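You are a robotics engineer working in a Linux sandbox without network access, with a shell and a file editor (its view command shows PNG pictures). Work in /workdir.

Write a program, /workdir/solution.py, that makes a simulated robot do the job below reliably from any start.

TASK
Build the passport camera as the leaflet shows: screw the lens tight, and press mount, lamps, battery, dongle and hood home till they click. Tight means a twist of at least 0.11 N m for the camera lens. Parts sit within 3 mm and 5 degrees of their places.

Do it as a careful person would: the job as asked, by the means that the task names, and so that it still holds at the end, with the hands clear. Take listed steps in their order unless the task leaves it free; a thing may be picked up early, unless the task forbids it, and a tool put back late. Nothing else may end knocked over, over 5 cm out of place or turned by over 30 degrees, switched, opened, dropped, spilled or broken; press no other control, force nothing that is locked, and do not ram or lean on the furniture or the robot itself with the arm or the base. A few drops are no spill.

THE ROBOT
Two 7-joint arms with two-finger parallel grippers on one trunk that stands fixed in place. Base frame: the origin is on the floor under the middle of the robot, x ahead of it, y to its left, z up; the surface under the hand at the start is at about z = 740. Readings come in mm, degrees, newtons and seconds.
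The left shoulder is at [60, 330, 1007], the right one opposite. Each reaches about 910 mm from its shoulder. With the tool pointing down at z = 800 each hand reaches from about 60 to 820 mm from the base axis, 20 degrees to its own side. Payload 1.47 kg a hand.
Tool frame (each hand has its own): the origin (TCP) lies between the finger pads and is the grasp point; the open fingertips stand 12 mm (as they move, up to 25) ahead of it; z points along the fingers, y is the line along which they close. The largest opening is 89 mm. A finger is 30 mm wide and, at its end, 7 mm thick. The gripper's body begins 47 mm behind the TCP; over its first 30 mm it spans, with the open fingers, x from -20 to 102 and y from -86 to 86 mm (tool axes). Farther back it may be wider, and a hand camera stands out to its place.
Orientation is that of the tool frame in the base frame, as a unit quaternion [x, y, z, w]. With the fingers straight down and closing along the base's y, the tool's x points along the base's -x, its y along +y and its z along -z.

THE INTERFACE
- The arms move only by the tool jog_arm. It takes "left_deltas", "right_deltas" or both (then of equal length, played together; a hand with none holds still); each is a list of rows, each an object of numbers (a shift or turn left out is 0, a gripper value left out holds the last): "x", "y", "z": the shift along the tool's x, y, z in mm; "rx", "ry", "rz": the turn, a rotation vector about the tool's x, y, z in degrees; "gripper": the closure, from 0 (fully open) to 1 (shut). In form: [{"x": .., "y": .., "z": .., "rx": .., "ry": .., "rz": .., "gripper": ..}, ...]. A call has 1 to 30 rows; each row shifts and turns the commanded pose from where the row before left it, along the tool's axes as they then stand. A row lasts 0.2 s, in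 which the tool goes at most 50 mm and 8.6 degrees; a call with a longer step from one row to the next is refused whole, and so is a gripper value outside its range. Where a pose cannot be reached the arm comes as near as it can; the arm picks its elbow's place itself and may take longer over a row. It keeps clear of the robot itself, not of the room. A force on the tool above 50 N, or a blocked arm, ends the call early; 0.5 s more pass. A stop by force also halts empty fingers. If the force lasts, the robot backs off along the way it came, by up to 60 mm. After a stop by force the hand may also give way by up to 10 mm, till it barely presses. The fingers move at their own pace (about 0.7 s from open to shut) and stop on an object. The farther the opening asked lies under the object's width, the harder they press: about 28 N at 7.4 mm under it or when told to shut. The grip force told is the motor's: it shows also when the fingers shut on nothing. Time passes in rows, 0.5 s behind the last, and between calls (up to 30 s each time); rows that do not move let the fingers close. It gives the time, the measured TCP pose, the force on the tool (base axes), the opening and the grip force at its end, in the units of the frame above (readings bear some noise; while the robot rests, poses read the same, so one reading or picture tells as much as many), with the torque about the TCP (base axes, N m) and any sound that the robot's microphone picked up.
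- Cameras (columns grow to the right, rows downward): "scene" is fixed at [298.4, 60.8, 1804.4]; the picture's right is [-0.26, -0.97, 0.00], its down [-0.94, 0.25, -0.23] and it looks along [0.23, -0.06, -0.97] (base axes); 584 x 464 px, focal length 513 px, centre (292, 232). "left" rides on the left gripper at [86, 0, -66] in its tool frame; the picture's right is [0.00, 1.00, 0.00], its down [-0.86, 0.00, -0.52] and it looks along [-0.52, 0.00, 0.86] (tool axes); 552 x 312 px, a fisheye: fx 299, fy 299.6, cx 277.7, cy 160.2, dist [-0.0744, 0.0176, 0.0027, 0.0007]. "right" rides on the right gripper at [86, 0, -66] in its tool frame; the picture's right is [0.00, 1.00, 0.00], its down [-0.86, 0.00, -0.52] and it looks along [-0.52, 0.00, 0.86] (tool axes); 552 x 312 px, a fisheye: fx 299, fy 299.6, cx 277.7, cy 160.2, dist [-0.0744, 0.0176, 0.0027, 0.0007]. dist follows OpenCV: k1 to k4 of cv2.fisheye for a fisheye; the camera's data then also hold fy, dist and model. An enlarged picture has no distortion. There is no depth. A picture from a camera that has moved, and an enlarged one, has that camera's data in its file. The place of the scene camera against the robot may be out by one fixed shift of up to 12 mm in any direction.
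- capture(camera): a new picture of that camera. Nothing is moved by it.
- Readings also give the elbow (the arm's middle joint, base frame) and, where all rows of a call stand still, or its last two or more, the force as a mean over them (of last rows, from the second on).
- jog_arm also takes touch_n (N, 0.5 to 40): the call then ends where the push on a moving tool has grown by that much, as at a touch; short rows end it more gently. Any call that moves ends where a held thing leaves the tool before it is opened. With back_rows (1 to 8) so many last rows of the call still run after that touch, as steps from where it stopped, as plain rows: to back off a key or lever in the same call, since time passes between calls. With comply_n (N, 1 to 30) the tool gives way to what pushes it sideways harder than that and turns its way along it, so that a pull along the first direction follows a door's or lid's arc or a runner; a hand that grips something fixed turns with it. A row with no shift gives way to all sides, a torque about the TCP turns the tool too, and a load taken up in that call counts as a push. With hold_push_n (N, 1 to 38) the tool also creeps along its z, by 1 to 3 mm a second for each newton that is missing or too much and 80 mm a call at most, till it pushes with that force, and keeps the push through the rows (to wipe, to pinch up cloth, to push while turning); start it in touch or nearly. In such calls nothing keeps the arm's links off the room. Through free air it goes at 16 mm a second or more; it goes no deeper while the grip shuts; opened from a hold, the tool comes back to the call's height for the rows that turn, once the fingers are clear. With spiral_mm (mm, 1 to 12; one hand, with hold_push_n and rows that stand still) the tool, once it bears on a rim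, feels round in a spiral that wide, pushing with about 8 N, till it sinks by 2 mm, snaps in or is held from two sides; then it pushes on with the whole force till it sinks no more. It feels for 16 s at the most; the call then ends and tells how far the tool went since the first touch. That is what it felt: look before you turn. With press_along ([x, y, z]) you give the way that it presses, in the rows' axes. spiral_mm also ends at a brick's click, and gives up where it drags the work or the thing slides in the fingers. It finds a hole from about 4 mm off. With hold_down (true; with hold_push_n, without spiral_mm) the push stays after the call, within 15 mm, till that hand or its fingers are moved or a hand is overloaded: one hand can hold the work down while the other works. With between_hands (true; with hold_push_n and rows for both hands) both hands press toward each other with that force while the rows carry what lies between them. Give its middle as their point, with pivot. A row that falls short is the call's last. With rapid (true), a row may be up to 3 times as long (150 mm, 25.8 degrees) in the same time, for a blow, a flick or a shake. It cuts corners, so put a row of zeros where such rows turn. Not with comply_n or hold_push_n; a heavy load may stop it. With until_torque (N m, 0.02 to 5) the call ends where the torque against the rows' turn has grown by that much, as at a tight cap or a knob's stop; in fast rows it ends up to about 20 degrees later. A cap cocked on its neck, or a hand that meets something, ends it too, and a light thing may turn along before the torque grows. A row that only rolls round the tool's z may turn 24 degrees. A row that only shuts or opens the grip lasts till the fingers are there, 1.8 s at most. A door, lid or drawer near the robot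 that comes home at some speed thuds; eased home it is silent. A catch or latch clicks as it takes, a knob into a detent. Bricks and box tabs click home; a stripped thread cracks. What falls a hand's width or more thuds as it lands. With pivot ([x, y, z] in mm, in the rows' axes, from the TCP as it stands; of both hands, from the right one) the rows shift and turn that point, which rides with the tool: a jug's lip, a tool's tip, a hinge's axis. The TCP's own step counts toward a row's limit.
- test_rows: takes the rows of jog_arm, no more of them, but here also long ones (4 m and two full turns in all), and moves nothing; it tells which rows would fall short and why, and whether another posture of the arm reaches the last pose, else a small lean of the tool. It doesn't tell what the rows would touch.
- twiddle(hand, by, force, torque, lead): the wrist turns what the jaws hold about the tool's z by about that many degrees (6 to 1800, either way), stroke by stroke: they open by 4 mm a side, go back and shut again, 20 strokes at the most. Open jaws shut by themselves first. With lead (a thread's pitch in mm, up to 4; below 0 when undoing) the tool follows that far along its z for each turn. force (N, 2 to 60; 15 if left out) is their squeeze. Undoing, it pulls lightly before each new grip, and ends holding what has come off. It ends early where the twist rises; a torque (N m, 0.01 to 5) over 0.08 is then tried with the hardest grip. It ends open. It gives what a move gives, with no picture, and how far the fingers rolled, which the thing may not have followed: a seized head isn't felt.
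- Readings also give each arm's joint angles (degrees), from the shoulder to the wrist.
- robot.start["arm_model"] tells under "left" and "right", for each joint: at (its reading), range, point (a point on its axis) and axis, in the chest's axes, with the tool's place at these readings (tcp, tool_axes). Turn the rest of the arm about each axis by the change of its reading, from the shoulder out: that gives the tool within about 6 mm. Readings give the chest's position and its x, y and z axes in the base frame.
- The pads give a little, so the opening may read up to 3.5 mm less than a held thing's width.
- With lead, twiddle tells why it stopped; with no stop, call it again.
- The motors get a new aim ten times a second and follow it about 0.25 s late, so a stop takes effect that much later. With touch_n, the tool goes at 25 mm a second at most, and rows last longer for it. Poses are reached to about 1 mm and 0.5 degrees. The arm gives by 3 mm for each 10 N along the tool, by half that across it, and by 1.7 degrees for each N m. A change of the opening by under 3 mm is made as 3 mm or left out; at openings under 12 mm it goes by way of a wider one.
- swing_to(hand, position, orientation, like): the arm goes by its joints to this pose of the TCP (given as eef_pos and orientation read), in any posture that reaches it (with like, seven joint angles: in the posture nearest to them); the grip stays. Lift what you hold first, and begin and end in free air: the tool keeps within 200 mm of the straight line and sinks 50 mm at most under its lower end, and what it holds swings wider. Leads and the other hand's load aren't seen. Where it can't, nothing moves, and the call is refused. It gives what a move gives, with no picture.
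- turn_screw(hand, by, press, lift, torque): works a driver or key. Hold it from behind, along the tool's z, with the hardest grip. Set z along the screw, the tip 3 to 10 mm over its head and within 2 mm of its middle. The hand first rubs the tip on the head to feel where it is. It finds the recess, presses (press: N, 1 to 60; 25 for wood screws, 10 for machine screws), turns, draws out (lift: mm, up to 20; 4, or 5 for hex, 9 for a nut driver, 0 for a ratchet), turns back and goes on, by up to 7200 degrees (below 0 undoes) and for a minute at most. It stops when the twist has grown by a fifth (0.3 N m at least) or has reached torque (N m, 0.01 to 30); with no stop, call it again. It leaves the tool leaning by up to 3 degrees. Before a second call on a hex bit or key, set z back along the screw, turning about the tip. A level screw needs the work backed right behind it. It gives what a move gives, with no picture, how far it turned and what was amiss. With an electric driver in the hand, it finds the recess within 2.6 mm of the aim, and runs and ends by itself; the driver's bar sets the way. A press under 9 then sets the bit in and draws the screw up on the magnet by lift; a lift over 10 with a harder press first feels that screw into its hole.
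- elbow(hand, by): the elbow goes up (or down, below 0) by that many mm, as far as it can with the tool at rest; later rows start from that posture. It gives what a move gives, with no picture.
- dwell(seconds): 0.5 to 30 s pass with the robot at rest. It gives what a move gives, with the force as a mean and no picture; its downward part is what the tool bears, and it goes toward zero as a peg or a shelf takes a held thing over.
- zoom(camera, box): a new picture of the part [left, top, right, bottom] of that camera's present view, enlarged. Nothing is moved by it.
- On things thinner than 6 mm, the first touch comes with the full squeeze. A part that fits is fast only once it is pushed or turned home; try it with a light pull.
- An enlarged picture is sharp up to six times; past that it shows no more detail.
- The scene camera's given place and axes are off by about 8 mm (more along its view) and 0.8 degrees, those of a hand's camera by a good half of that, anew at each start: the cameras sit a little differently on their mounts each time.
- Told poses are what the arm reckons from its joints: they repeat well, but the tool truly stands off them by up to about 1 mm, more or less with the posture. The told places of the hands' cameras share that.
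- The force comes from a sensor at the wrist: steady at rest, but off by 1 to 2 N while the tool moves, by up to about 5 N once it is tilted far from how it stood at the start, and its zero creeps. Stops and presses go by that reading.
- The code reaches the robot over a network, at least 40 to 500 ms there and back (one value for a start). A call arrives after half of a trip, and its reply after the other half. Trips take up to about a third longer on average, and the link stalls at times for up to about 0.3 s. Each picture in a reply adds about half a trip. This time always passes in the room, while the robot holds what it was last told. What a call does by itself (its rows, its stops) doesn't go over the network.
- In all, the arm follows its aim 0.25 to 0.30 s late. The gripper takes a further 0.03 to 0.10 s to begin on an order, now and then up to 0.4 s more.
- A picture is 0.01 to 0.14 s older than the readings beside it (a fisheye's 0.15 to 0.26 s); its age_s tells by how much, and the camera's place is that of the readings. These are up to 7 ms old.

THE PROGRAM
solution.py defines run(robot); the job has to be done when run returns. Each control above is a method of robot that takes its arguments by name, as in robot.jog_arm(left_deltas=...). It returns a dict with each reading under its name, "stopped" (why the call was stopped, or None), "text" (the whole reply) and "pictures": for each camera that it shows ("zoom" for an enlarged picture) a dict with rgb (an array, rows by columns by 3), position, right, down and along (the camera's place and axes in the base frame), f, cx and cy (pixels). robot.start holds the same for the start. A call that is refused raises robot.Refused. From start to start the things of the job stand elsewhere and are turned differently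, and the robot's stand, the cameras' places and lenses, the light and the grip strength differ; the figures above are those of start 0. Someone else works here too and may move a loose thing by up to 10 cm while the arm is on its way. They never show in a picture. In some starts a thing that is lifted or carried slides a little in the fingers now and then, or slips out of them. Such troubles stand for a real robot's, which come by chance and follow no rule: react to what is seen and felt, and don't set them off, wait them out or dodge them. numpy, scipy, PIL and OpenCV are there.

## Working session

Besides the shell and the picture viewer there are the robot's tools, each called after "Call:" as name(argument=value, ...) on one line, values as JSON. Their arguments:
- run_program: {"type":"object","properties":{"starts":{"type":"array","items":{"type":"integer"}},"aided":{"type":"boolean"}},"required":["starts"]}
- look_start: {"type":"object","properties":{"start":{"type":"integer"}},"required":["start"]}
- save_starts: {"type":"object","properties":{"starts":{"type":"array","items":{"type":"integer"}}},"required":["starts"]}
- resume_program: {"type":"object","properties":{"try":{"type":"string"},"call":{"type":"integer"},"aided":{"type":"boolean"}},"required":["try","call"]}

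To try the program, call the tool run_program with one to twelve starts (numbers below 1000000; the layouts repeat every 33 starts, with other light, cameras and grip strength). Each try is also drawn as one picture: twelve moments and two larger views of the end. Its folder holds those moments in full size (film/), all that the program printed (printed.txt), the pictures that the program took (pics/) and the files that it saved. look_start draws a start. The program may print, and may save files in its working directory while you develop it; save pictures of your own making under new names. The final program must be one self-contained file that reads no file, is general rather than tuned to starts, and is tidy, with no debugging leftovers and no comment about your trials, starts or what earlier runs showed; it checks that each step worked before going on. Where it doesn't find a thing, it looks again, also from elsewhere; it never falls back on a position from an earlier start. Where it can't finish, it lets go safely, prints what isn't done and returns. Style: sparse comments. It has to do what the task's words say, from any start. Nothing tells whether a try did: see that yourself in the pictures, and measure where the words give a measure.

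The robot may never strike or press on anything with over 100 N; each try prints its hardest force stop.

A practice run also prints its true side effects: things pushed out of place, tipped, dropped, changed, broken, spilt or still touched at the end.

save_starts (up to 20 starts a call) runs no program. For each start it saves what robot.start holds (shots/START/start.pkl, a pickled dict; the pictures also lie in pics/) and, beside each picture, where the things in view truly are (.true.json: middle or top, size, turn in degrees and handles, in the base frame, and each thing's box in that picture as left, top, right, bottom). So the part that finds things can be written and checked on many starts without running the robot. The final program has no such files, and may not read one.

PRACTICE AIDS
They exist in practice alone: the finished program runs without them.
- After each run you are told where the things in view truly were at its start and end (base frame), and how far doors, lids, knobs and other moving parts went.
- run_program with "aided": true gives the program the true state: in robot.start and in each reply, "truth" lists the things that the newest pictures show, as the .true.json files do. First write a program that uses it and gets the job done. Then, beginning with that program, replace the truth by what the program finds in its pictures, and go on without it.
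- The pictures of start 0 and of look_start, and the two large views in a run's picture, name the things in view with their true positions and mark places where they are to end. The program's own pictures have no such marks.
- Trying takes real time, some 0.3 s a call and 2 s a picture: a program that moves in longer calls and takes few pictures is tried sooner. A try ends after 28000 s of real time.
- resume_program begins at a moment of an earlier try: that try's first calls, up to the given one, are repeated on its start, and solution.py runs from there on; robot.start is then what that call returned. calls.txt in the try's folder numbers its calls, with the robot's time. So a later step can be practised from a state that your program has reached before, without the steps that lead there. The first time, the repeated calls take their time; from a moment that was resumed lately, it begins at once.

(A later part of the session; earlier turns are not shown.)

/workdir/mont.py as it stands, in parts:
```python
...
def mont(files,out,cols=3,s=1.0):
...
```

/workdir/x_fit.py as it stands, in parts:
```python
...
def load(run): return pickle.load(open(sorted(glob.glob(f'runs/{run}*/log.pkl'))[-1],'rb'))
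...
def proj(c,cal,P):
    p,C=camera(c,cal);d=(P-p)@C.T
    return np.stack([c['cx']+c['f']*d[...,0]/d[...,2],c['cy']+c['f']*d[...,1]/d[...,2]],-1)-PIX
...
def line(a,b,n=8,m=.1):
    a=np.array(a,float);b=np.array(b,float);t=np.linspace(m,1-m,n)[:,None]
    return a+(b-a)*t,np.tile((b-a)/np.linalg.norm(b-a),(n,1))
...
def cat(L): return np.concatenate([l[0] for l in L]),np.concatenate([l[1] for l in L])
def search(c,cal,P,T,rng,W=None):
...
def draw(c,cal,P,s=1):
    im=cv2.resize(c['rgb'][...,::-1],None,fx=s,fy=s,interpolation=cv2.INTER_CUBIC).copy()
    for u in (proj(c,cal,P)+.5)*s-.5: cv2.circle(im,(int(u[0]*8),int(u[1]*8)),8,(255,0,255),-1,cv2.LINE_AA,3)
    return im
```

```bash
cd /workdir && cat x_fit.py && cat lay.py mont.py sh.py && cat t1.py
```

```text
import numpy as np,cv2,pickle,glob
from scipy.optimize import least_squares
from scipy.ndimage import map_coordinates,gaussian_filter
from x_base import *
def load(run): return pickle.load(open(sorted(glob.glob(f'runs/{run}*/log.pkl'))[-1],'rb'))
def camera(c,cal):
    C=np.array([c['right'],c['down'],c['along']]);C=Ro.from_matrix(C).as_matrix()
    return c['position']+C.T@cal[:3],Ro.from_rotvec(cal[3:6],degrees=True).as_matrix()@C
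PIX=0.5
def proj(c,cal,P):
    p,C=camera(c,cal);d=(P-p)@C.T
    return np.stack([c['cx']+c['f']*d[...,0]/d[...,2],c['cy']+c['f']*d[...,1]/d[...,2]],-1)-PIX
def circ(cx,cy,z,r,n=32,a0=0,a1=360):
    a=np.radians(a0+(a1-a0)*(np.arange(n)+.5)/n)
    return np.stack([cx+r*np.cos(a),cy+r*np.sin(a),z+0*a],-1),np.stack([-np.sin(a),np.cos(a),0*a],-1)
def line(a,b,n=8,m=.1):
    a=np.array(a,float);b=np.array(b,float);t=np.linspace(m,1-m,n)[:,None]
    return a+(b-a)*t,np.tile((b-a)/np.linalg.norm(b-a),(n,1))
def rectm(cx,cy,z,w,h,n=8,m=.12):
    q=[(cx+w/2,cy-h/2,z),(cx+w/2,cy+h/2,z),(cx-w/2,cy+h/2,z),(cx-w/2,cy-h/2,z)]
    return cat([line(q[i],q[(i+1)%4],n,m) for i in range(4)])
def cat(L): return np.concatenate([l[0] for l in L]),np.concatenate([l[1] for l in L])
def search(c,cal,P,T,rng,W=None):
    # W: per point colour weights, inside minus outside
    u=proj(c,cal,P);t=proj(c,cal,P+.1*T)-u;t/=np.linalg.norm(t,axis=1)[:,None]
    n=np.stack([-t[:,1],t[:,0]],-1)
    s=np.arange(-rng-1,rng+1.01,.5)
    im=c.setdefault('sm',gaussian_filter(c['rgb'].astype(np.float32),(.8,.8,0)))
    prof=0
    for k in(-1.5,0,1.5):
        q=u[:,None]+n[:,None]*s[None,:,None]+k*t[:,None]
        prof=prof+cv2.remap(im,q[...,0].astype(np.float32),q[...,1].astype(np.float32),cv2.INTER_LINEAR)/3
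    g=prof[:,:-2]-prof[:,2:]
    G=np.linalg.norm(g,axis=2) if W is None else np.where(np.abs(W).sum(1)[:,None]>0,np.einsum('ijk,ik->ij',g,W),np.linalg.norm(g,axis=2))
    i=np.clip(G[:,1:-1].argmax(1)+1,1,G.shape[1]-2);j=np.arange(len(P))
    a,b,d=G[j,i-1],G[j,i],G[j,i+1]
    off=s[1:-1][i]+.5*np.clip(.5*(a-d)/(a-2*b+d-1e-6),-1,1)
    ok=(b>2)&(b>=a)&(b>=d)&(u>3).all(1)&(u<549).all(1)
    return u+n*off[:,None],n,ok
def bundle(views,model,x0,rngs,free=None,prior=None):
    x=np.array(x0,float)
    for rng in rngs:
        obs=[]
        for k,c in enumerate(views):
            cal,P,T,W=model(x,k);obs.append(search(c,cal,P,T,rng,W))
        def res(x):
            out=[]
            for k,c in enumerate(views):
                cal,P,T,W=model(x,k);q,n,ok=obs[k];out.append((((proj(c,cal,P)-q)*n).sum(1))[ok])
            if prior: out.append(prior(x))
            return np.concatenate(out)
        s=least_squares(res,x,loss='cauchy',f_scale=max(.3,rng/6),max_nfev=15);x=s.x
    r=res(x);print('n',len(r),'med',np.median(np.abs(r)).round(3),'inl',(np.abs(r)<1).mean().round(2))
    return x
def draw(c,cal,P,s=1):
    im=cv2.resize(c['rgb'][...,::-1],None,fx=s,fy=s,interpolation=cv2.INTER_CUBIC).copy()
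    for u in (proj(c,cal,P)+.5)*s-.5: cv2.circle(im,(int(u[0]*8),int(u[1]*8)),8,(255,0,255),-1,cv2.LINE_AA,3)
    return im
import json,pickle,numpy as np,glob,sys
def truth(s):
    out={}
    L=[]
    for c in ('scene','left','right'):
        for t in json.load(open(f'shots/{s}/pics/000_{c}.true.json'))['things']:
            if not any(t['name']==u['name'] and t['centre']==u['centre'] for u in L): L.append(t)
    return L
if __name__=='__main__':
  for s in range(20):
    d=pickle.load(open(f'shots/{s}/start.pkl','rb'))
    L=truth(s)
    print(s,len(L),'L',np.round(d['left_eef_pos']),'R',np.round(d['right_eef_pos']),'cam',np.round(d['pictures']['scene']['position']),d['chest position'])
    print('    ',' '.join(f"{t['name'].split()[-1][:4]}({t['centre'][0]:.0f},{t['centre'][1]:.0f},{t['centre'][2]:.0f}|{t['yaw']:.0f},{t['tilt']})" for t in L if t['name'] not in('flash pod','iris emitter')))
  P=np.array([t['centre'] for s in range(20) for t in truth(s) if t['name'] in('flash pod','iris emitter')])
  print(P.min(0),P.max(0))
  print({(t['name'],tuple(t['size']),t['tilt']) for s in range(20) for t in truth(s)})
import sys,cv2,numpy as np
def mont(files,out,cols=3,s=1.0):
    ims=[cv2.imread(f) if isinstance(f,str) else f for f in files]
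    ims=[cv2.resize(i,None,fx=s,fy=s,interpolation=cv2.INTER_AREA if s<1 else cv2.INTER_CUBIC) for i in ims]
    h=max(i.shape[0] for i in ims);w=max(i.shape[1] for i in ims)
    rows=(len(ims)+cols-1)//cols
    M=np.zeros((rows*h,cols*w,3),np.uint8)
    for k,i in enumerate(ims):
        M[k//cols*h:k//cols*h+i.shape[0],k%cols*w:k%cols*w+i.shape[1]]=i
    cv2.imwrite(out,M)
if __name__=='__main__':
    mont(sys.argv[4:],sys.argv[1],int(sys.argv[2]),float(sys.argv[3]))
import sys,pickle,glob,cv2,os
from mont import mont
if os.path.exists('v/a.png'): os.remove('v/a.png')
run=sorted(glob.glob(f'runs/{sys.argv[1]}*'))[-1]
L=pickle.load(open(run+'/log.pkl','rb'))
idx=[int(a) for a in sys.argv[4:]] or range(len(L))
ims=[]
for i in idx:
    im=L[i]['rgb'][...,::-1].copy(); cv2.putText(im,f"{i} {L[i].get('tag','')}",(5,20),0,.6,(0,255,255),2); ims.append(im)
mont(ims,'v/a.png',int(sys.argv[2]),float(sys.argv[3]))
from x_fit import *
from mont import mont
L=load('005')[:10]
names='c0 c1 c2 r0 r1 r2 x y yaw x0 R ro ri zr zt bx by bw bh bt zb ux uy uw uh uiw uih zu zg rg'.split()
x0=np.array([-4,0,-5,0,0,0,619.4,21,-93.6,-30,60.6,13.7,9.7,31.5,25,90,30,41,59,3,32,90,-45,23,15,13,5.5,34,25.5,4.])
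def m(x,k):
    g=dict(zip(names,x));out=[];W=[];br=np.ones(3)/3
    def add(e,w): out.append(e);W.append(np.tile(w,(len(e[0]),1)))
    for j in range(8):
        a=np.radians(45*j);w=np.array([1,-.5,-.5]) if j%4==0 else br
        cx,cy=g['x0']+g['R']*np.cos(a),g['R']*np.sin(a)
        add(circ(cx,cy,g['zr'],g['ro'],24),w);add(circ(cx,cy,g['zr'],g['ri'],24),-w)
        add(circ(cx,cy,g['zg'],g['rg'],8),np.array([1,0,-1.]))
    add(rectm(g['bx'],g['by'],g['zb'],g['bw'],g['bh'],12),br);add(rectm(g['bx'],g['by'],g['zb'],g['bw']-2*g['bt'],g['bh']-2*g['bt'],12),-br)
    add(rectm(g['ux'],g['uy'],g['zu'],g['uw'],g['uh'],6),br);add(rectm(g['ux'],g['uy'],g['zu'],g['uiw'],g['uih'],4,.25),-br)
    e=rectm(0,0,g['zt'],230,155,25,.05)
    R=Rz(x[8]);cam=R.T@(L[k]['position']-[619,20,740]);nrm=np.cross(e[1],[0,0,1]);vis=((cam-e[0])*nrm).sum(1)<-20
    add((e[0][vis],e[1][vis]),-br)
    P,T=cat(out)
    return x[:6],P@R.T+[x[6],x[7],740],T@R.T,np.concatenate(W)
x=bundle(L,m,x0,[6,4,3,3,2,2],prior=lambda x:np.r_[x[:6]*.01,(x[14]-25)*300]);print(dict(zip(names,x.round(2).tolist())))
ims=[]
for k in (0,8):
    cal,P,_,_=m(x,k);R=Rz(x[8])
    pins=np.array([[x[9]+s*20,s*20,z] for s in(1,-1) for z in(25,41)])@R.T+[x[6],x[7],740]
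    ims.append(draw(L[k],cal,np.r_[P,pins],2)[80:900,140:1000])
mont(ims,'v/a.png',2)
np.save('x1.npy',x)
# free per-view pose to get pure geometry
N=len(L)
def m2(y,k):
    cal,P,T,W=m(y[:30],k);return cal+y[30+6*k:36+6*k],P,T,W
y=bundle(L,m2,np.r_[x,np.zeros(6*N)],[2,2],prior=lambda y:np.r_[(y[:9]-x[:9])*3,(y[14]-25)*300,(y[30:].reshape(-1,6)*[.3,.3,.3,2,2,2]).ravel()])
print(dict(zip(names,y.round(2).tolist())));print(y[30:].reshape(-1,6))
```

```bash
cd /workdir && cat t2.py; cat solution.py | tail -25; python -c "
import json;d=json.load(open('shots/0/pics/000_scene.true.json'));print(d.keys())
for t in d['things']:print(t)" | cut -c1-330; cat runs/010_start0/printed.txt | tail -20 | cut -c1-200
```

```text
from x_fit import *
from mont import mont
L=load('005');CL=np.array([-3.55,-.3,-4.7+1,-.1,.11,0.2])
def lathe(cam,r,z,nr,nz):
    D=np.hypot(*cam[:2]);a0=np.arctan2(cam[1],cam[0]);c=np.clip((r-nz*(cam[2]-z)/nr)/D,-1,1);out=[]
    for s in(1,-1):
        a=a0+s*np.arccos(c);P=np.stack([r*np.cos(a),r*np.sin(a),z],-1);N=np.stack([nr*np.cos(a),nr*np.sin(a),nz],-1)
        T=np.cross(cam-P,N);out.append((P,T/np.linalg.norm(T,axis=1)[:,None]))
    return cat(out)
def near(cam,z,r,span=70,n=16,far=0):
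    a=np.degrees(np.arctan2(cam[1],cam[0]))+180*far;return circ(0,0,z,r,n,a-span,a+span)
def nearbox(cam,z,w,h):
    e=rectm(0,0,z,w,h,10);nrm=np.cross(e[1],[0,0,1]);k=nrm@cam0>60;return e[0][k],e[1][k]
def run(ids,pos,yaw,g0,fn,fix,rng=[25,15,10,6,4,3,3],cal=CL):
    global cam0
    names=list(g0);V=[L[i] for i in ids]
    def m(x,k):
        global cam0
        g=dict(zip(names,x[7:]));R=Rz(x[0]);t=x[1+3*k:4+3*k]+[*pos,740]
        cam=R.T@(camera(V[k],cal)[0]-t);cam0=Rz(yaw).T@(V[k]['position']-[*pos,740]);P,T=cat(fn(g,cam,k));return cal,P@R.T+t,T@R.T,None
    x0=np.r_[yaw,np.zeros(6),list(g0.values())]
    hard=np.array([300 if n in fix else .05 for n in names])
    x=bundle(V,m,x0,rng[:3],prior=lambda x:np.r_[x[1:7]*.1,(x[7:]-x0[7:])*np.maximum(hard,8)])
    x=bundle(V,m,x,rng[3:],prior=lambda x:np.r_[x[1:7]*.1,(x[7:]-x0[7:])*hard])
    print(V[0]['tag'],x[:7],dict(zip(names,x[7:].round(2).tolist())))
    return [draw(V[k],*m(x,k)[:2]) for k in range(2)]
ims=[]
def board(g,cam,k):
    o=[rectm(0,0,g['zt'],g['w'],g['w'],14),circ(g['h'],g['h'],g['zt'],g['rh'],16),circ(-g['h'],-g['h'],g['zt'],g['rh'],16),circ(0,0,g['zs'],g['rs']),rectm(0,0,g['zs'],g['sw'],g['sh'],5,.2)]
    return o+([nearbox(cam,g['zb'],g['w'],g['w'])] if k else [])
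ims+=run((10,11),(661,229),-90,dict(w=52,zt=14,h=19,rh=3.1,zs=21,rs=7.7,sw=10,sh=8,zb=10),board,('w','zb'),rng=[14,10,6,4,3,3])
def mount(g,cam,k):
    o=[rectm(0,0,g['zt'],g['w'],g['w'],14),circ(g['h'],g['h'],g['zt'],g['rh'],16),circ(-g['h'],-g['h'],g['zt'],g['rh'],16),circ(0,0,g['zs'],g['ro']),circ(0,0,g['zs'],g['ri'])]
    return o+([nearbox(cam,g['zb'],g['w'],g['w']),near(cam,g['zl'],g['ri'],40,far=1),near(cam,g['zl'],g['rl'],40,far=1)] if k else [])
ims+=run((14,15),(802,279),-115,dict(w=52,zt=8,h=19,rh=3.1,zs=14,ro=16,ri=12.5,zb=0,zl=8,rl=10),mount,('w','zb'),rng=[14,10,6,4,3,3])
def filt(g,cam,k): return [circ(0,0,g['zt'],g['ro']),circ(0,0,g['zt'],g['ri'])]+([near(cam,0,g['ro'])] if k else [])
ims+=run((12,13),(764,160),0,dict(zt=10,ro=12,ri=9.3),filt,('ro',))
def hood(g,cam,k): return [circ(0,0,g['zt'],g['ro']),circ(0,0,g['zt'],g['ri'])]+([near(cam,g['z1'],g['ro']),near(cam,0,g['r0'],20),near(cam,0,g['r1'],40,far=1)] if k else [circ(0,0,0,g['r1'])])
ims+=run((16,17),(684,438),0,dict(zt=24,ro=26,ri=23.3,z1=12,r0=22,r1=19),hood,('ro',))
def lens(g,cam,k): return [circ(0,0,g['zt'],g['rg'])]+([near(cam,0,g['ro']),near(cam,g['zt'],g['rt'],70,far=1),lathe(cam,np.full(8,g['ro']),np.linspace(2,32,8),np.ones(8),np.zeros(8)),near(cam,g['z1'],g['ro'],60)] if k else [circ(0,0,g['z1'],g['ro'])])
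ims+=run((18,19),(488,400),0,dict(zt=44,ro=21,rg=14.5,rt=18,z1=35),lens,('ro',))
mont([i[60:500,60:500] for i in ims],'v/a.png',5,.8)
def leave(x,h,w):
    x.grip(h,gw(w+8));x.go(h,x.cmd[h][0]+70*UP,step=20,v=False)
def tru(x,*names):
    x.call('capture',camera='scene')
    T=x.r['truth'];T=T['things'] if isinstance(T,dict) else T
    for t in T:
        if any(n in t['name'] for n in names):print('   TRUTH',t['name'],t['centre'],t['yaw'],t['tilt'],t['foot_top_z'])
def HP(a,b): return (Rz(-93.4)@[a,b,0])[:2]+[619.3,20.6]

def radial(x,h):
    d=x.pose(h)[0]-[60,330 if h=='left' else -330,0];d[2]=0;return d/np.linalg.norm(d)
def run(robot):
    x=X(robot)
    H=('left','right')
    for h,s in zip(H,(1,-1)): x.swing(h,[390,230*s,1080],down(0,31),like=[15,-50,0,130,0,60,15])
    for px,g in((390,0),(660,.75)):
        rows={h+'_deltas':x.rows(h,np.array([px,230*s,1080.]),down(0,31)) for h,s in zip(H,(1,-1))}
        for r in rows.values(): r[0]['gripper']=g; r+= [{}]*2
        x.call('jog_arm',**rows)
        for h in H:
            x.say(h);x.pic(h,None,'raw');x.pic(h,[100,170,452,312] if g==0 else [198,160,358,312],'fing')
            if g==0:
                x.pic(h,[90,190,210,312],'fl');x.pic(h,[350,190,470,312],'fr')
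    print(x.r['text'])
    x.save()
dict_keys(['time_s', 'things'])
{'name': 'camera housing', 'centre': [619.0, 20.0, 760.0], 'size': [230.0, 155.0, 41.0], 'yaw': -93.0, 'tilt': 0, 'foot_top_z': [740.0, 781.0], 'box': [214, 166, 332, 247]}
{'name': 'sensor board', 'centre': [661.0, 229.0, 756.0], 'size': [52.0, 52.0, 12.0], 'yaw': -90.0, 'tilt': 0, 'foot_top_z': [750.0, 761.0], 'box': [160, 201, 189, 230]}
{'name': 'lens filter', 'centre': [764.0, 160.0, 745.0], 'size': [24.0, 24.0, 10.0], 'yaw': -23.0, 'tilt': 0, 'foot_top_z': [740.0, 750.0], 'box': [190, 160, 202, 172]}
{'name': 'lens mount', 'centre': [802.0, 279.0, 747.0], 'size': [52.0, 52.0, 14.0], 'yaw': -115.0, 'tilt': 0, 'foot_top_z': [740.0, 754.0], 'box': [126, 150, 155, 177]}
{'name': 'camera lens', 'centre': [488.0, 400.0, 762.0], 'size': [42.0, 42.0, 44.0], 'yaw': -179.0, 'tilt': 0, 'foot_top_z': [740.0, 784.0], 'box': [94, 302, 116, 324]}
{'name': 'lens hood', 'centre': [684.0, 438.0, 752.0], 'size': [52.0, 52.0, 24.0], 'yaw': -8.0, 'tilt': 0, 'foot_top_z': [740.0, 764.0], 'box': [62, 216, 89, 241]}
{'name': 'iris emitter', 'centre': [633.0, -265.0, 750.0], 'size': [19.0, 19.0, 20.0], 'yaw': -179.0, 'tilt': 0, 'foot_top_z': [740.0, 761.0], 'box': [391, 169, 401, 179]}
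{'name': 'flash pod', 'centre': [605.0, -322.0, 750.0], 'size': [19.0, 19.0, 20.0], 'yaw': 2.0, 'tilt': 0, 'foot_top_z': [740.0, 761.0]}
{'name': 'flash pod', 'centre': [497.0, -65.0, 750.0], 'size': [19.0, 19.0, 20.0], 'yaw': -152.0, 'tilt': 0, 'foot_top_z': [740.0, 761.0], 'box': [321, 249, 330, 260]}
{'name': 'flash pod', 'centre': [431.0, -70.0, 750.0], 'size': [19.0, 19.0, 20.0], 'yaw': -15.0, 'tilt': 0, 'foot_top_z': [740.0, 761.0], 'box': [331, 279, 341, 289]}
{'name': 'iris emitter', 'centre': [615.0, -196.0, 750.0], 'size': [19.0, 19.0, 20.0], 'yaw': 93.0, 'tilt': 0, 'foot_top_z': [740.0, 761.0], 'box': [364, 184, 373, 194]}
{'name': 'flash pod', 'centre': [495.0, 22.0, 750.0], 'size': [19.0, 19.0, 20.0], 'yaw': -169.0, 'tilt': 0, 'foot_top_z': [740.0, 761.0], 'box': [282, 264, 291, 271]}
{'name': 'flash pod', 'centre': [487.0, -286.0, 750.0], 'size': [19.0, 19.0, 20.0], 'yaw': -30.0, 'tilt': 0, 'foot_top_z': [740.0, 761.0], 'box': [420, 228, 431, 239]}
{'name': 'flash pod', 'centre': [504.0, -226.0, 750.0], 'size': [19.0, 19.0, 20.0], 'yaw': -75.0, 'tilt': 0, 'foot_top_z': [740.0, 761.0], 'box': [392, 228, 402, 238]}
{'name': 'camera battery', 'centre': [685.0, -156.0, 751.0], 'size': [34.0, 52.0, 22.0], 'yaw': -24.0, 'tilt': 0, 'foot_top_z': [740.0, 762.0], 'box': [330, 154, 355, 174]}
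{'name': 'signing dongle', 'centre': [424.0, -147.0, 746.0], 'size': [19.0, 12.0, 44.0], 'yaw': -130.0, 'tilt': 90, 'foot_top_z': [740.0, 752.0], 'box': [364, 267, 378, 289]}
l [ 390.   230.4 1079.7] err [ 0.   0.4 -0.3] F [-0.1, 0.4, -0.6] w 88.8 0.1  
r [ 390.  -230.3 1080.1] err [ 0.  -0.3  0.1] F [0.2, 0.1, 0.3] w 88.8 0.1  
l [ 390.1  230.1 1079.8]  F [-0.4, 0.4, -0.9] w 88.8 0.1  
r [ 390.1 -230.2 1080.3]  F [0.2, 0.2, 0.4] w 88.8 0.1  ['2.81 times; it has an f, cx and cy of its own']
l [ 660.2  229.4 1080.3]  F [-0.5, 0.6, -1.0] w 22.8 0.0  
r [ 660.5 -229.3 1079.9]  F [0.3, 0.2, 0.3] w 21.9 0.1  ['2.97 times; it has an f, cx and cy of its own']
2.97 times; it has an f, cx and cy of its own
```

View /workdir/start0/pics/000_scene.png

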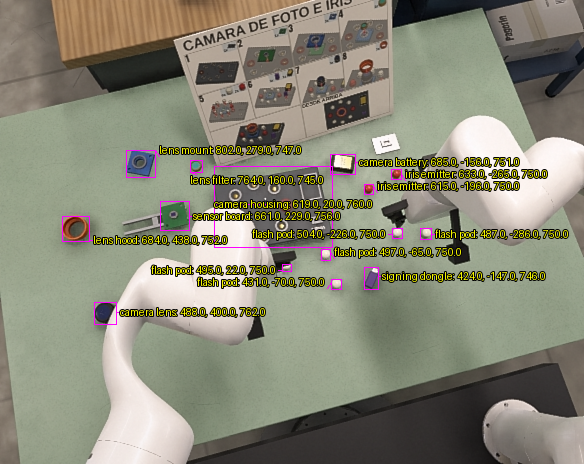

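```bash
cd /workdir && python sh.py 010_start3 2 1.0 0 4 8 10 && python lay.py | cut -c1-330 | grep -v '^[0-9]' | head -22
```

```text
     hous(619,20,760|-93,0) boar(661,229,756|-90,0) filt(764,160,745|-23,0) moun(802,279,747|-115,0) lens(488,400,762|-179,0) hood(684,438,752|-8,0) batt(685,-156,751|-24,0) dong(424,-147,746|-130,90)
     hous(636,12,760|-80,0) boar(583,191,756|-90,0) filt(487,-15,745|-112,0) moun(694,299,747|51,0) lens(429,177,762|158,0) hood(466,326,752|-139,0) batt(828,-261,751|-17,0) dong(742,-354,746|-125,90)
     hous(596,-93,760|-11,0) boar(626,68,756|-86,0) filt(574,152,745|-3,0) moun(738,309,747|100,0) lens(850,248,762|-72,0) hood(569,302,752|-42,0) batt(738,-290,751|-159,0) dong(628,-293,746|-9,90)
     hous(664,126,760|-96,0) boar(633,388,756|-111,0) filt(747,305,745|-135,0) moun(470,237,747|-18,0) lens(550,399,762|-171,0) hood(774,559,752|168,0) batt(478,89,751|26,0) dong(502,-203,746|-153,90)
     hous(473,134,760|-163,0) boar(666,307,756|-106,0) filt(646,191,745|96,0) moun(532,428,747|92,0) lens(484,299,762|-154,0) hood(883,397,752|170,0) batt(667,112,751|-64,0) dong(593,-343,746|144,90)
     hous(530,20,760|173,0) boar(757,196,756|-88,0) filt(719,-176,745|-110,0) moun(677,211,747|124,0) lens(603,379,762|-113,0) hood(875,248,752|51,0) batt(906,-301,751|-151,0) dong(553,-144,746|-110,90)
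     hous(684,-40,760|-90,0) boar(626,175,756|-77,0) filt(424,161,745|13,0) moun(725,289,747|-70,0) lens(538,70,762|44,0) hood(833,272,752|-152,0) batt(546,-31,751|-19,0) dong(556,-321,746|-37,90)
     hous(699,-17,760|-92,0) boar(651,186,756|-87,0) filt(474,-14,745|-143,0) moun(752,328,747|38,0) lens(762,237,762|40,0) hood(545,130,752|-83,0) batt(741,-239,751|-153,0) dong(617,-239,746|-2,90)
     hous(433,25,760|174,0) boar(612,234,756|-102,0) filt(633,-136,745|-33,0) moun(612,401,747|144,0) lens(516,343,762|54,0) hood(656,148,752|5,0) batt(708,60,751|-172,0) dong(816,-296,746|-76,90)
     hous(660,-23,760|-102,0) boar(629,222,756|-76,0) filt(352,139,745|-63,0) moun(446,4,747|-89,0) lens(830,361,762|-70,0) hood(462,342,752|73,0) batt(599,-209,751|-171,0) dong(813,-250,746|123,90)
     hous(474,62,760|-160,0) boar(559,300,756|-126,0) filt(658,-40,745|109,0) moun(681,474,747|39,0) lens(670,110,762|-84,0) hood(693,373,752|-166,0) batt(809,-260,751|-159,0) dong(646,-171,746|-129,90)
     hous(671,94,760|-85,0) boar(504,276,756|-60,0) filt(676,365,745|-51,0) moun(569,432,747|65,0) lens(723,492,762|-39,0) hood(483,179,752|71,0) batt(605,-86,751|82,0) dong(649,-155,746|86,90)
     hous(692,-17,760|89,0) boar(673,171,756|-74,0) filt(557,247,745|125,0) moun(761,147,747|104,0) lens(749,392,762|-118,0) hood(493,105,752|121,0) batt(520,8,751|-37,0) dong(717,-213,746|8,90)
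     hous(653,141,760|-77,0) boar(540,337,756|-74,0) filt(675,412,745|-98,0) moun(500,218,747|-7,0) lens(433,403,762|123,0) hood(835,443,752|142,0) batt(486,-64,751|6,0) dong(505,-291,746|91,90)
     hous(597,74,760|-1,0) boar(666,207,756|-71,0) filt(518,197,745|-162,0) moun(629,382,747|32,0) lens(740,459,762|93,0) hood(444,284,752|41,0) batt(715,-143,751|112,0) dong(695,-249,746|157,90)
     hous(576,81,760|175,0) boar(715,214,756|-91,0) filt(493,303,745|80,0) moun(528,409,747|-174,0) lens(516,239,762|166,0) hood(705,392,752|156,0) batt(684,-113,751|-23,0) dong(737,-252,746|3,90)
     hous(634,-90,760|-90,0) boar(521,77,756|-116,0) filt(677,205,745|-47,0) moun(696,95,747|-172,0) lens(432,261,762|92,0) hood(774,239,752|19,0) batt(470,-192,751|127,0) dong(566,-333,746|-87,90)
     hous(626,93,760|-23,0) boar(541,266,756|-104,0) filt(719,392,745|83,0) moun(633,483,747|150,0) lens(813,379,762|60,0) hood(655,292,752|80,0) batt(919,-235,751|122,0) dong(632,-228,746|7,90)
     hous(705,94,760|-80,0) boar(592,312,756|-109,0) filt(635,501,745|37,0) moun(714,386,747|-35,0) lens(505,317,762|102,0) hood(924,445,752|-57,0) batt(573,-139,751|113,0) dong(515,-338,746|95,90)
     hous(650,149,760|95,0) boar(654,333,756|-103,0) filt(519,208,745|-147,0) moun(510,335,747|66,0) lens(413,356,762|-77,0) hood(840,423,752|145,0) batt(624,-127,751|-126,0) dong(774,-152,746|-100,90)
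[ 350. -539.  750.] [871. 300. 750.]
{('flash pod', (19.0, 19.0, 20.0), 0), ('signing dongle', (19.0, 12.0, 44.0), 90), ('camera housing', (230.0, 155.0, 41.0), 0), ('camera lens', (42.0, 42.0, 44.0), 0), ('lens filter', (24.0, 24.0, 10.0), 0), ('lens mount', (52.0, 52.0, 14.0), 0), ('lens hood', (52.0, 52.0, 24.0), 0), ('iris emitter', (19.0, 19.0, 20.0), 0), ('ca
```

View /workdir/v/a.png

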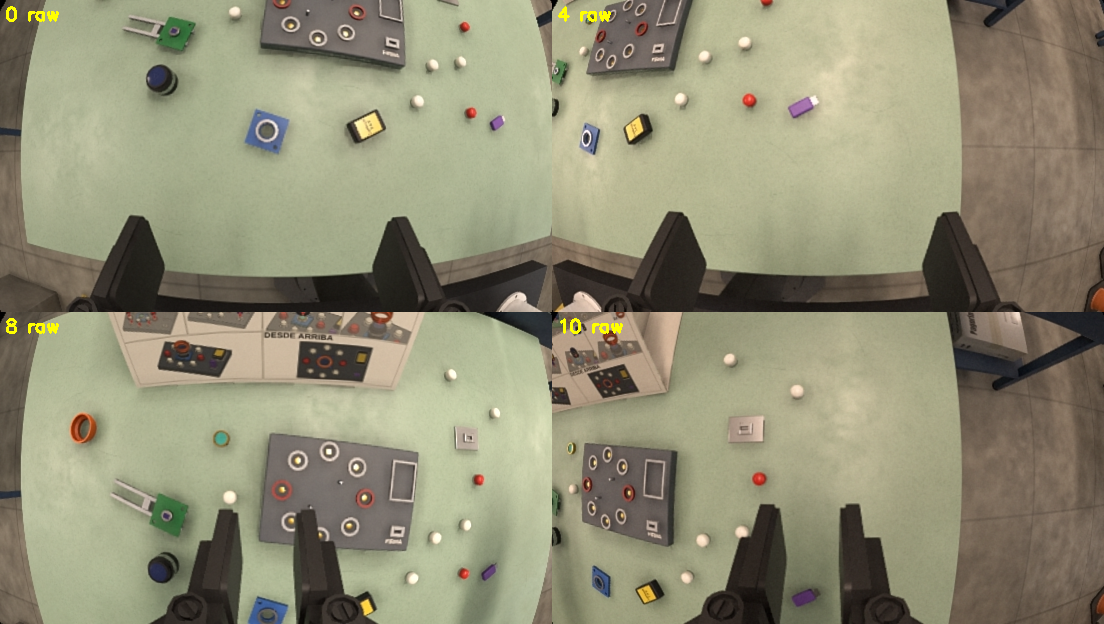

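```bash
cd /workdir && for d in runs/010_start*; do stat -c '%y %n' $d/log.pkl; done; tail -2 runs/010_start0/calls.txt | cut -c1-150; python sh.py 010_start0 3 .8 1 2 9
```

```text
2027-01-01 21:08:18.437952688 +0000 runs/010_start0/log.pkl
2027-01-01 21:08:15.433952562 +0000 runs/010_start1/log.pkl
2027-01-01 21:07:59.541951891 +0000 runs/010_start2/log.pkl
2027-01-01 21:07:59.905951907 +0000 runs/010_start3/log.pkl
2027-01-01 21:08:01.685951982 +0000 runs/010_start4/log.pkl
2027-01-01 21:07:58.165951833 +0000 runs/010_start5/log.pkl
16 20.4 s capture
17 20.9 s zoom
```

View /workdir/v/a.png

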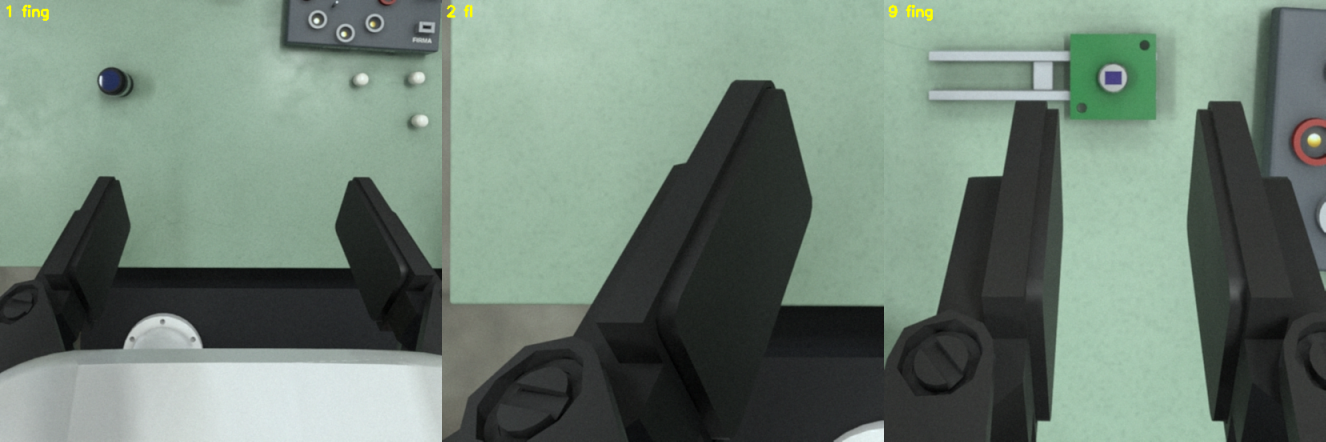

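```bash
cd /workdir && python - <<'E'
from x_fit import *
from mont import mont
L=load('005')
mont([L[i]['rgb'][80:470,80:470,::-1] for i in (11,15,13,17,19,21,25,27,29,28)],'v/a.png',5,.75)
E
```

```text
(no output)
```

View /workdir/v/a.png

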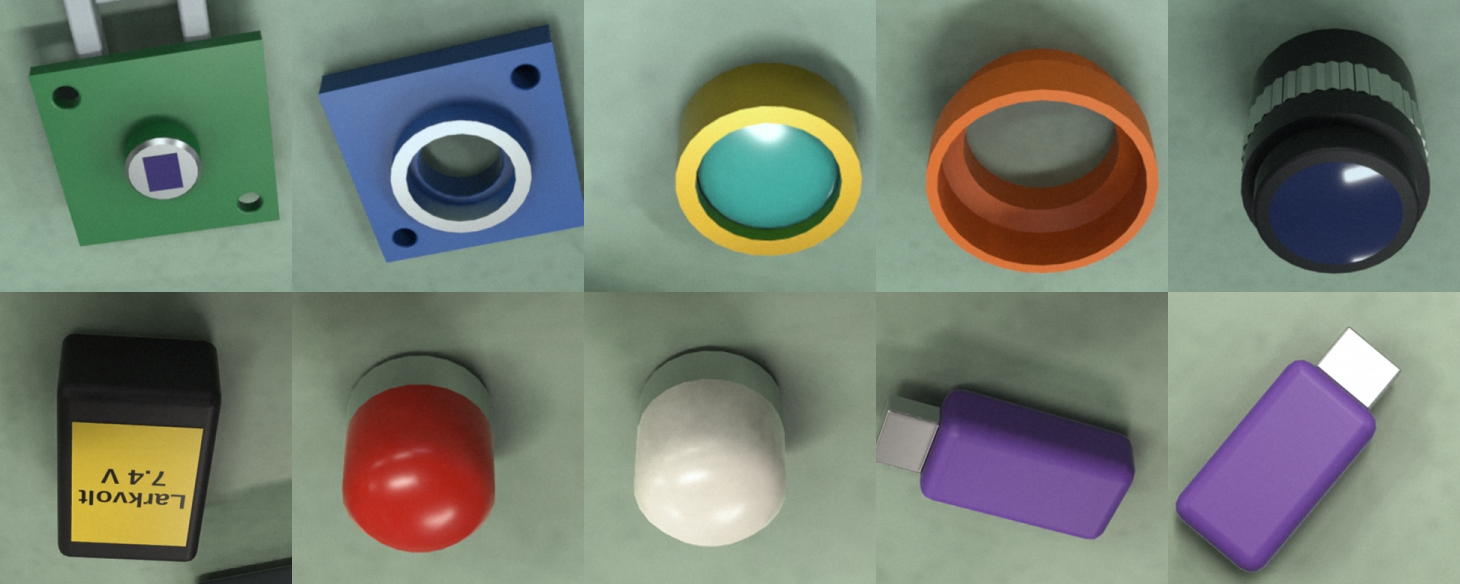

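```bash
cd /workdir && python - <<'E'
import pickle,numpy as np,cv2
from mont import mont
ims=[]
for s in (3,7,12,18,9,13):
    d=pickle.load(open(f'shots/{s}/start.pkl','rb'));ims.append(d['pictures']['scene']['rgb'][...,::-1])
mont(ims,'v/a.png',3,.8)
E
```

```text
(no output)
```

View /workdir/v/a.png

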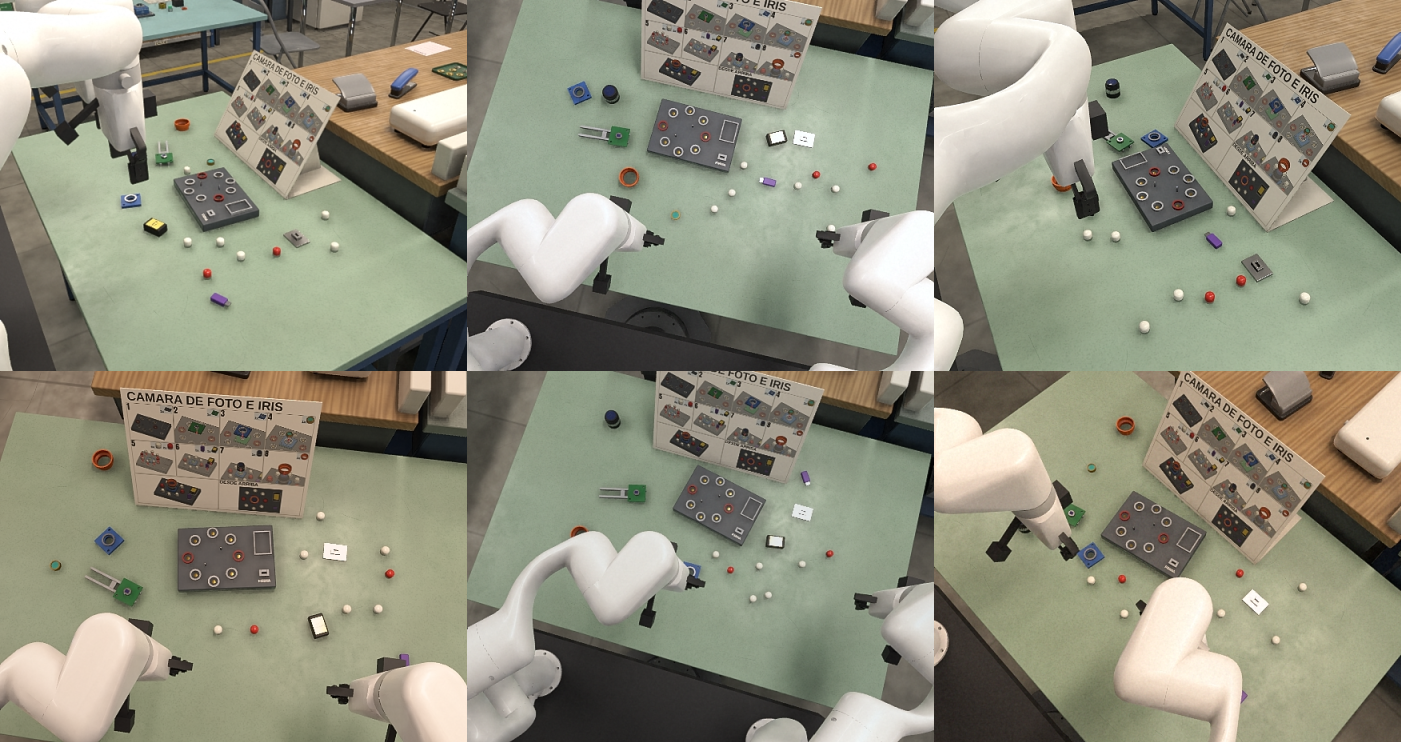

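```bash
cd /workdir && python - <<'E'
import pickle,numpy as np
np.set_printoptions(precision=1,suppress=True)
for s,fr,fl,tr,tl,bb in ((3,(356,246),(271,179),(419,116),(317,64),(426,222)),(12,(421,287),(301,162),(516,144),(365,30),(499,250))):
    c=pickle.load(open(f'shots/{s}/start.pkl','rb'))['pictures']['scene'];o=np.array(c['position'])
    ray=lambda u:np.array(c['right'])*(u[0]-c['cx'])/c['f']+np.array(c['down'])*(u[1]-c['cy'])/c['f']+np.array(c['along'])
    g=lambda u:o+ray(u)*(740-o[2])/ray(u)[2]
    A,B=g(fr),g(fl);e=(B-A)/np.linalg.norm(B-A)
    T=[o+ray(u)*((F-o)@e)/(ray(u)@e)-F for u,F in((tr,A),(tl,B))]
    print(A,B,np.linalg.norm(A-B).round(),T,g(bb)-A)
E
```

```text
[816.9  39.3 740. ] [796.3 390.9 740. ] 352.0 [array([141.8,   8.3, 268.1]), array([135.2,   7.9, 274.2])] [192.9  -0.6   0. ]
[ 863.8 -248.1  740. ] [844.4 149.3 740. ] 398.0 [array([130.7,   6.4, 259.2]), array([139.7,   6.8, 263.8])] [179.5   1.9   0. ]
```

```bash
cd /workdir && mkdir -p src
cat > src/p1_base.py <<'E'
"""Builds the passport camera: finds each part with the hand cameras, plans a grip that
reaches both the part and its seat, aims by sight and presses or screws the part home."""
import re
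from collections import namedtuple

import cv2
import numpy as np
from scipy.spatial.transform import Rotation

TABLE = 740.0
UP = np.array([0.0, 0.0, 1.0])
HANDS = ("left", "right")
SIDE = {"left": 1, "right": -1}
OPEN = 88.8


class Setback(Exception):
    """A step did not work; the part has to be found and taken anew."""


def rot(x=0.0, y=0.0, z=0.0):
    return Rotation.from_rotvec([x, y, z], degrees=True).as_matrix()


def rotvec(R):
    return Rotation.from_matrix(R).as_rotvec(degrees=True)


def norm(v):
    return np.linalg.norm(v, axis=-1)


def wrap(angle):
    return (angle + 180) % 360 - 180


def bearing(v):
    return np.degrees(np.arctan2(v[1], v[0]))


class Pose(namedtuple("Pose", "p R")):
    def __matmul__(self, other):
        return Pose(self.p + self.R @ other.p, self.R @ other.R)

    def __call__(self, points):
        return np.asarray(points, float) @ self.R.T + self.p

    def inv(self):
        return Pose(-self.R.T @ self.p, self.R.T)

    def moved(self, shift):
        return Pose(self.p + shift, self.R)

    def turned(self, R):
        return Pose(self.p, R @ self.R)


def at(x, y, z, yaw=0.0):
    return Pose(np.array([x, y, z], float), rot(z=yaw))


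def pointing(yaw, pitch=0.0):
    """Tool axes: fingers down, camera toward yaw, fingers swung toward the camera by pitch."""
    return rot(z=yaw) @ rot(y=-pitch) @ rot(x=180)


def tip(width):
    """How far the fingertips stand ahead of the TCP."""
    return np.sqrt(56 ** 2 - (width / 2 - 8.5) ** 2) - 30.8
E
cat > f1.py <<'E'
import sys;sys.path.insert(0,'src')
from p1_base import *
import pickle
from x_fit import search,proj,camera,line,cat,draw
from scipy.optimize import least_squares
from mont import mont
np.set_printoptions(precision=2,suppress=True,linewidth=200)
V=[]
for s in range(6):
    L=pickle.load(open(f'runs/010_start{s}/log.pkl','rb'))
    for k,idx in enumerate(((2,3,9),(6,7,11))):
        for i in idx: V.append((2*s+k,L[i]))
names='xn yo zt xf zp xs ys zs yi'.split();g0=np.array([15,7,0,-15,-1.5,8,12,-12,0.])
def model(c,g):
    g=dict(zip(names,g));h=c['hand'];w=c['state'][h+'_width'];T=Pose(np.array(c['state'][h+'_eef_pos']),Rotation.from_quat(c['state'][h+'_orientation']).as_matrix())
    t=tip(w);E=[]
    for s in(1,-1):
        y=lambda a:s*(w/2+a)
        for a,b,n in(((g['xn'],y(2.5),t+g['zt']),(g['xn'],y(6.5),t+g['zt']),8),((g['xn'],y(g['yo']),t-1),(g['xn'],y(g['yo']),t-10),10),
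                   ((-12,y(g['yi']),t+g['zp']),(11,y(g['yi']),t+g['zp']),12),((g['xf'],y(g['yi']),t-32),(g['xf'],y(g['yi']),t-5),12),
                   ((g['xs'],y(9),t+g['zs']),(g['xs'],y(11.5),t+g['zs']),4),((g['xs'],y(g['ys']),t+g['zs']-2),(g['xs'],y(g['ys']),t+g['zs']-14),8)):
            E.append(line(a,b,n,0) if s>0 else line(b,a,n,0))
    P,D=cat(E);return T(P),D@T.R.T
x=np.r_[g0,np.zeros(72)]
x[9:15]=[-3.55,-.3,-4.2,0,0,0]
if __name__=='__main__':
  for it,rng in enumerate((70,50,30,20,12,8,5,3,2)):
    obs=[]
    for k,c in V:
        P,D=model(c,x[:9]);obs.append(search(c,x[9+6*k:15+6*k],P,D,rng,np.tile(np.ones(3)*float(sys.argv[1])/3,(len(P),1))))
    def res(x):
        o=[((proj(c,x[9+6*k:15+6*k],model(c,x[:9])[0])-q)*n).sum(1)[ok] for (k,c),(q,n,ok) in zip(V,obs)]
        C=x[9:].reshape(-1,6)
        return np.concatenate(o+[(C*[.05,.05,.05,1,1,1]).ravel()*(.5 if it>3 else 5),(x[:9]-g0)*np.array([3,.3,3,3,.3,.05,.1,.1,10])*(1 if it>2 else 30)])
    x=least_squares(res,x,loss='soft_l1',f_scale=max(.3,rng/10),max_nfev=4).x
  r=res(x);print(len(r),np.median(abs(r)));print(dict(zip(names,x[:9].round(2).tolist())));print(x[9:].reshape(-1,6));print(x[9:].reshape(-1,6).mean(0))
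  mont([draw(c,x[9+6*k:15+6*k],model(c,x[:9])[0]) for k,c in (V[0],V[2],V[10])],'v/a.png',3,.9)
E
time python f1.py 1
```

```text
1738 0.9032360120118398
{'xn': 15.65, 'yo': 7.23, 'zt': -0.96, 'xf': -14.47, 'zp': -0.39, 'xs': 8.24, 'ys': 13.94, 'zs': -10.82, 'yi': 0.06}
[[-3.27 -0.13 -2.8  -0.6   0.07  0.1 ]
 [ 0.94  0.86  2.82 -0.65 -1.26  0.5 ]
 [ 0.95  1.4   1.36  0.99 -0.66  0.28]
 [ 0.19 -1.56 -1.85 -1.   -0.43 -0.16]
 [ 1.23 -0.14 -0.29 -0.41 -1.68 -0.01]
 [ 0.32  1.47  2.09  0.76 -0.31 -0.04]
 [ 1.19  0.5   2.72 -0.75 -1.6   0.13]
 [ 1.48  0.68  1.91  0.18 -3.22 -0.55]
 [ 0.49  0.33 -0.44  0.58 -0.35 -0.48]
 [-0.82  0.09 -2.54  1.28  1.01  0.59]
 [-0.56 -0.29 -2.81  1.06  0.71 -0.17]
 [ 1.19  0.81 -1.91  2.49 -0.84  0.18]]
[ 0.28  0.34 -0.14  0.33 -0.71  0.03]
real	0m15.662s
user	0m16.586s
sys	0m0.404s
```

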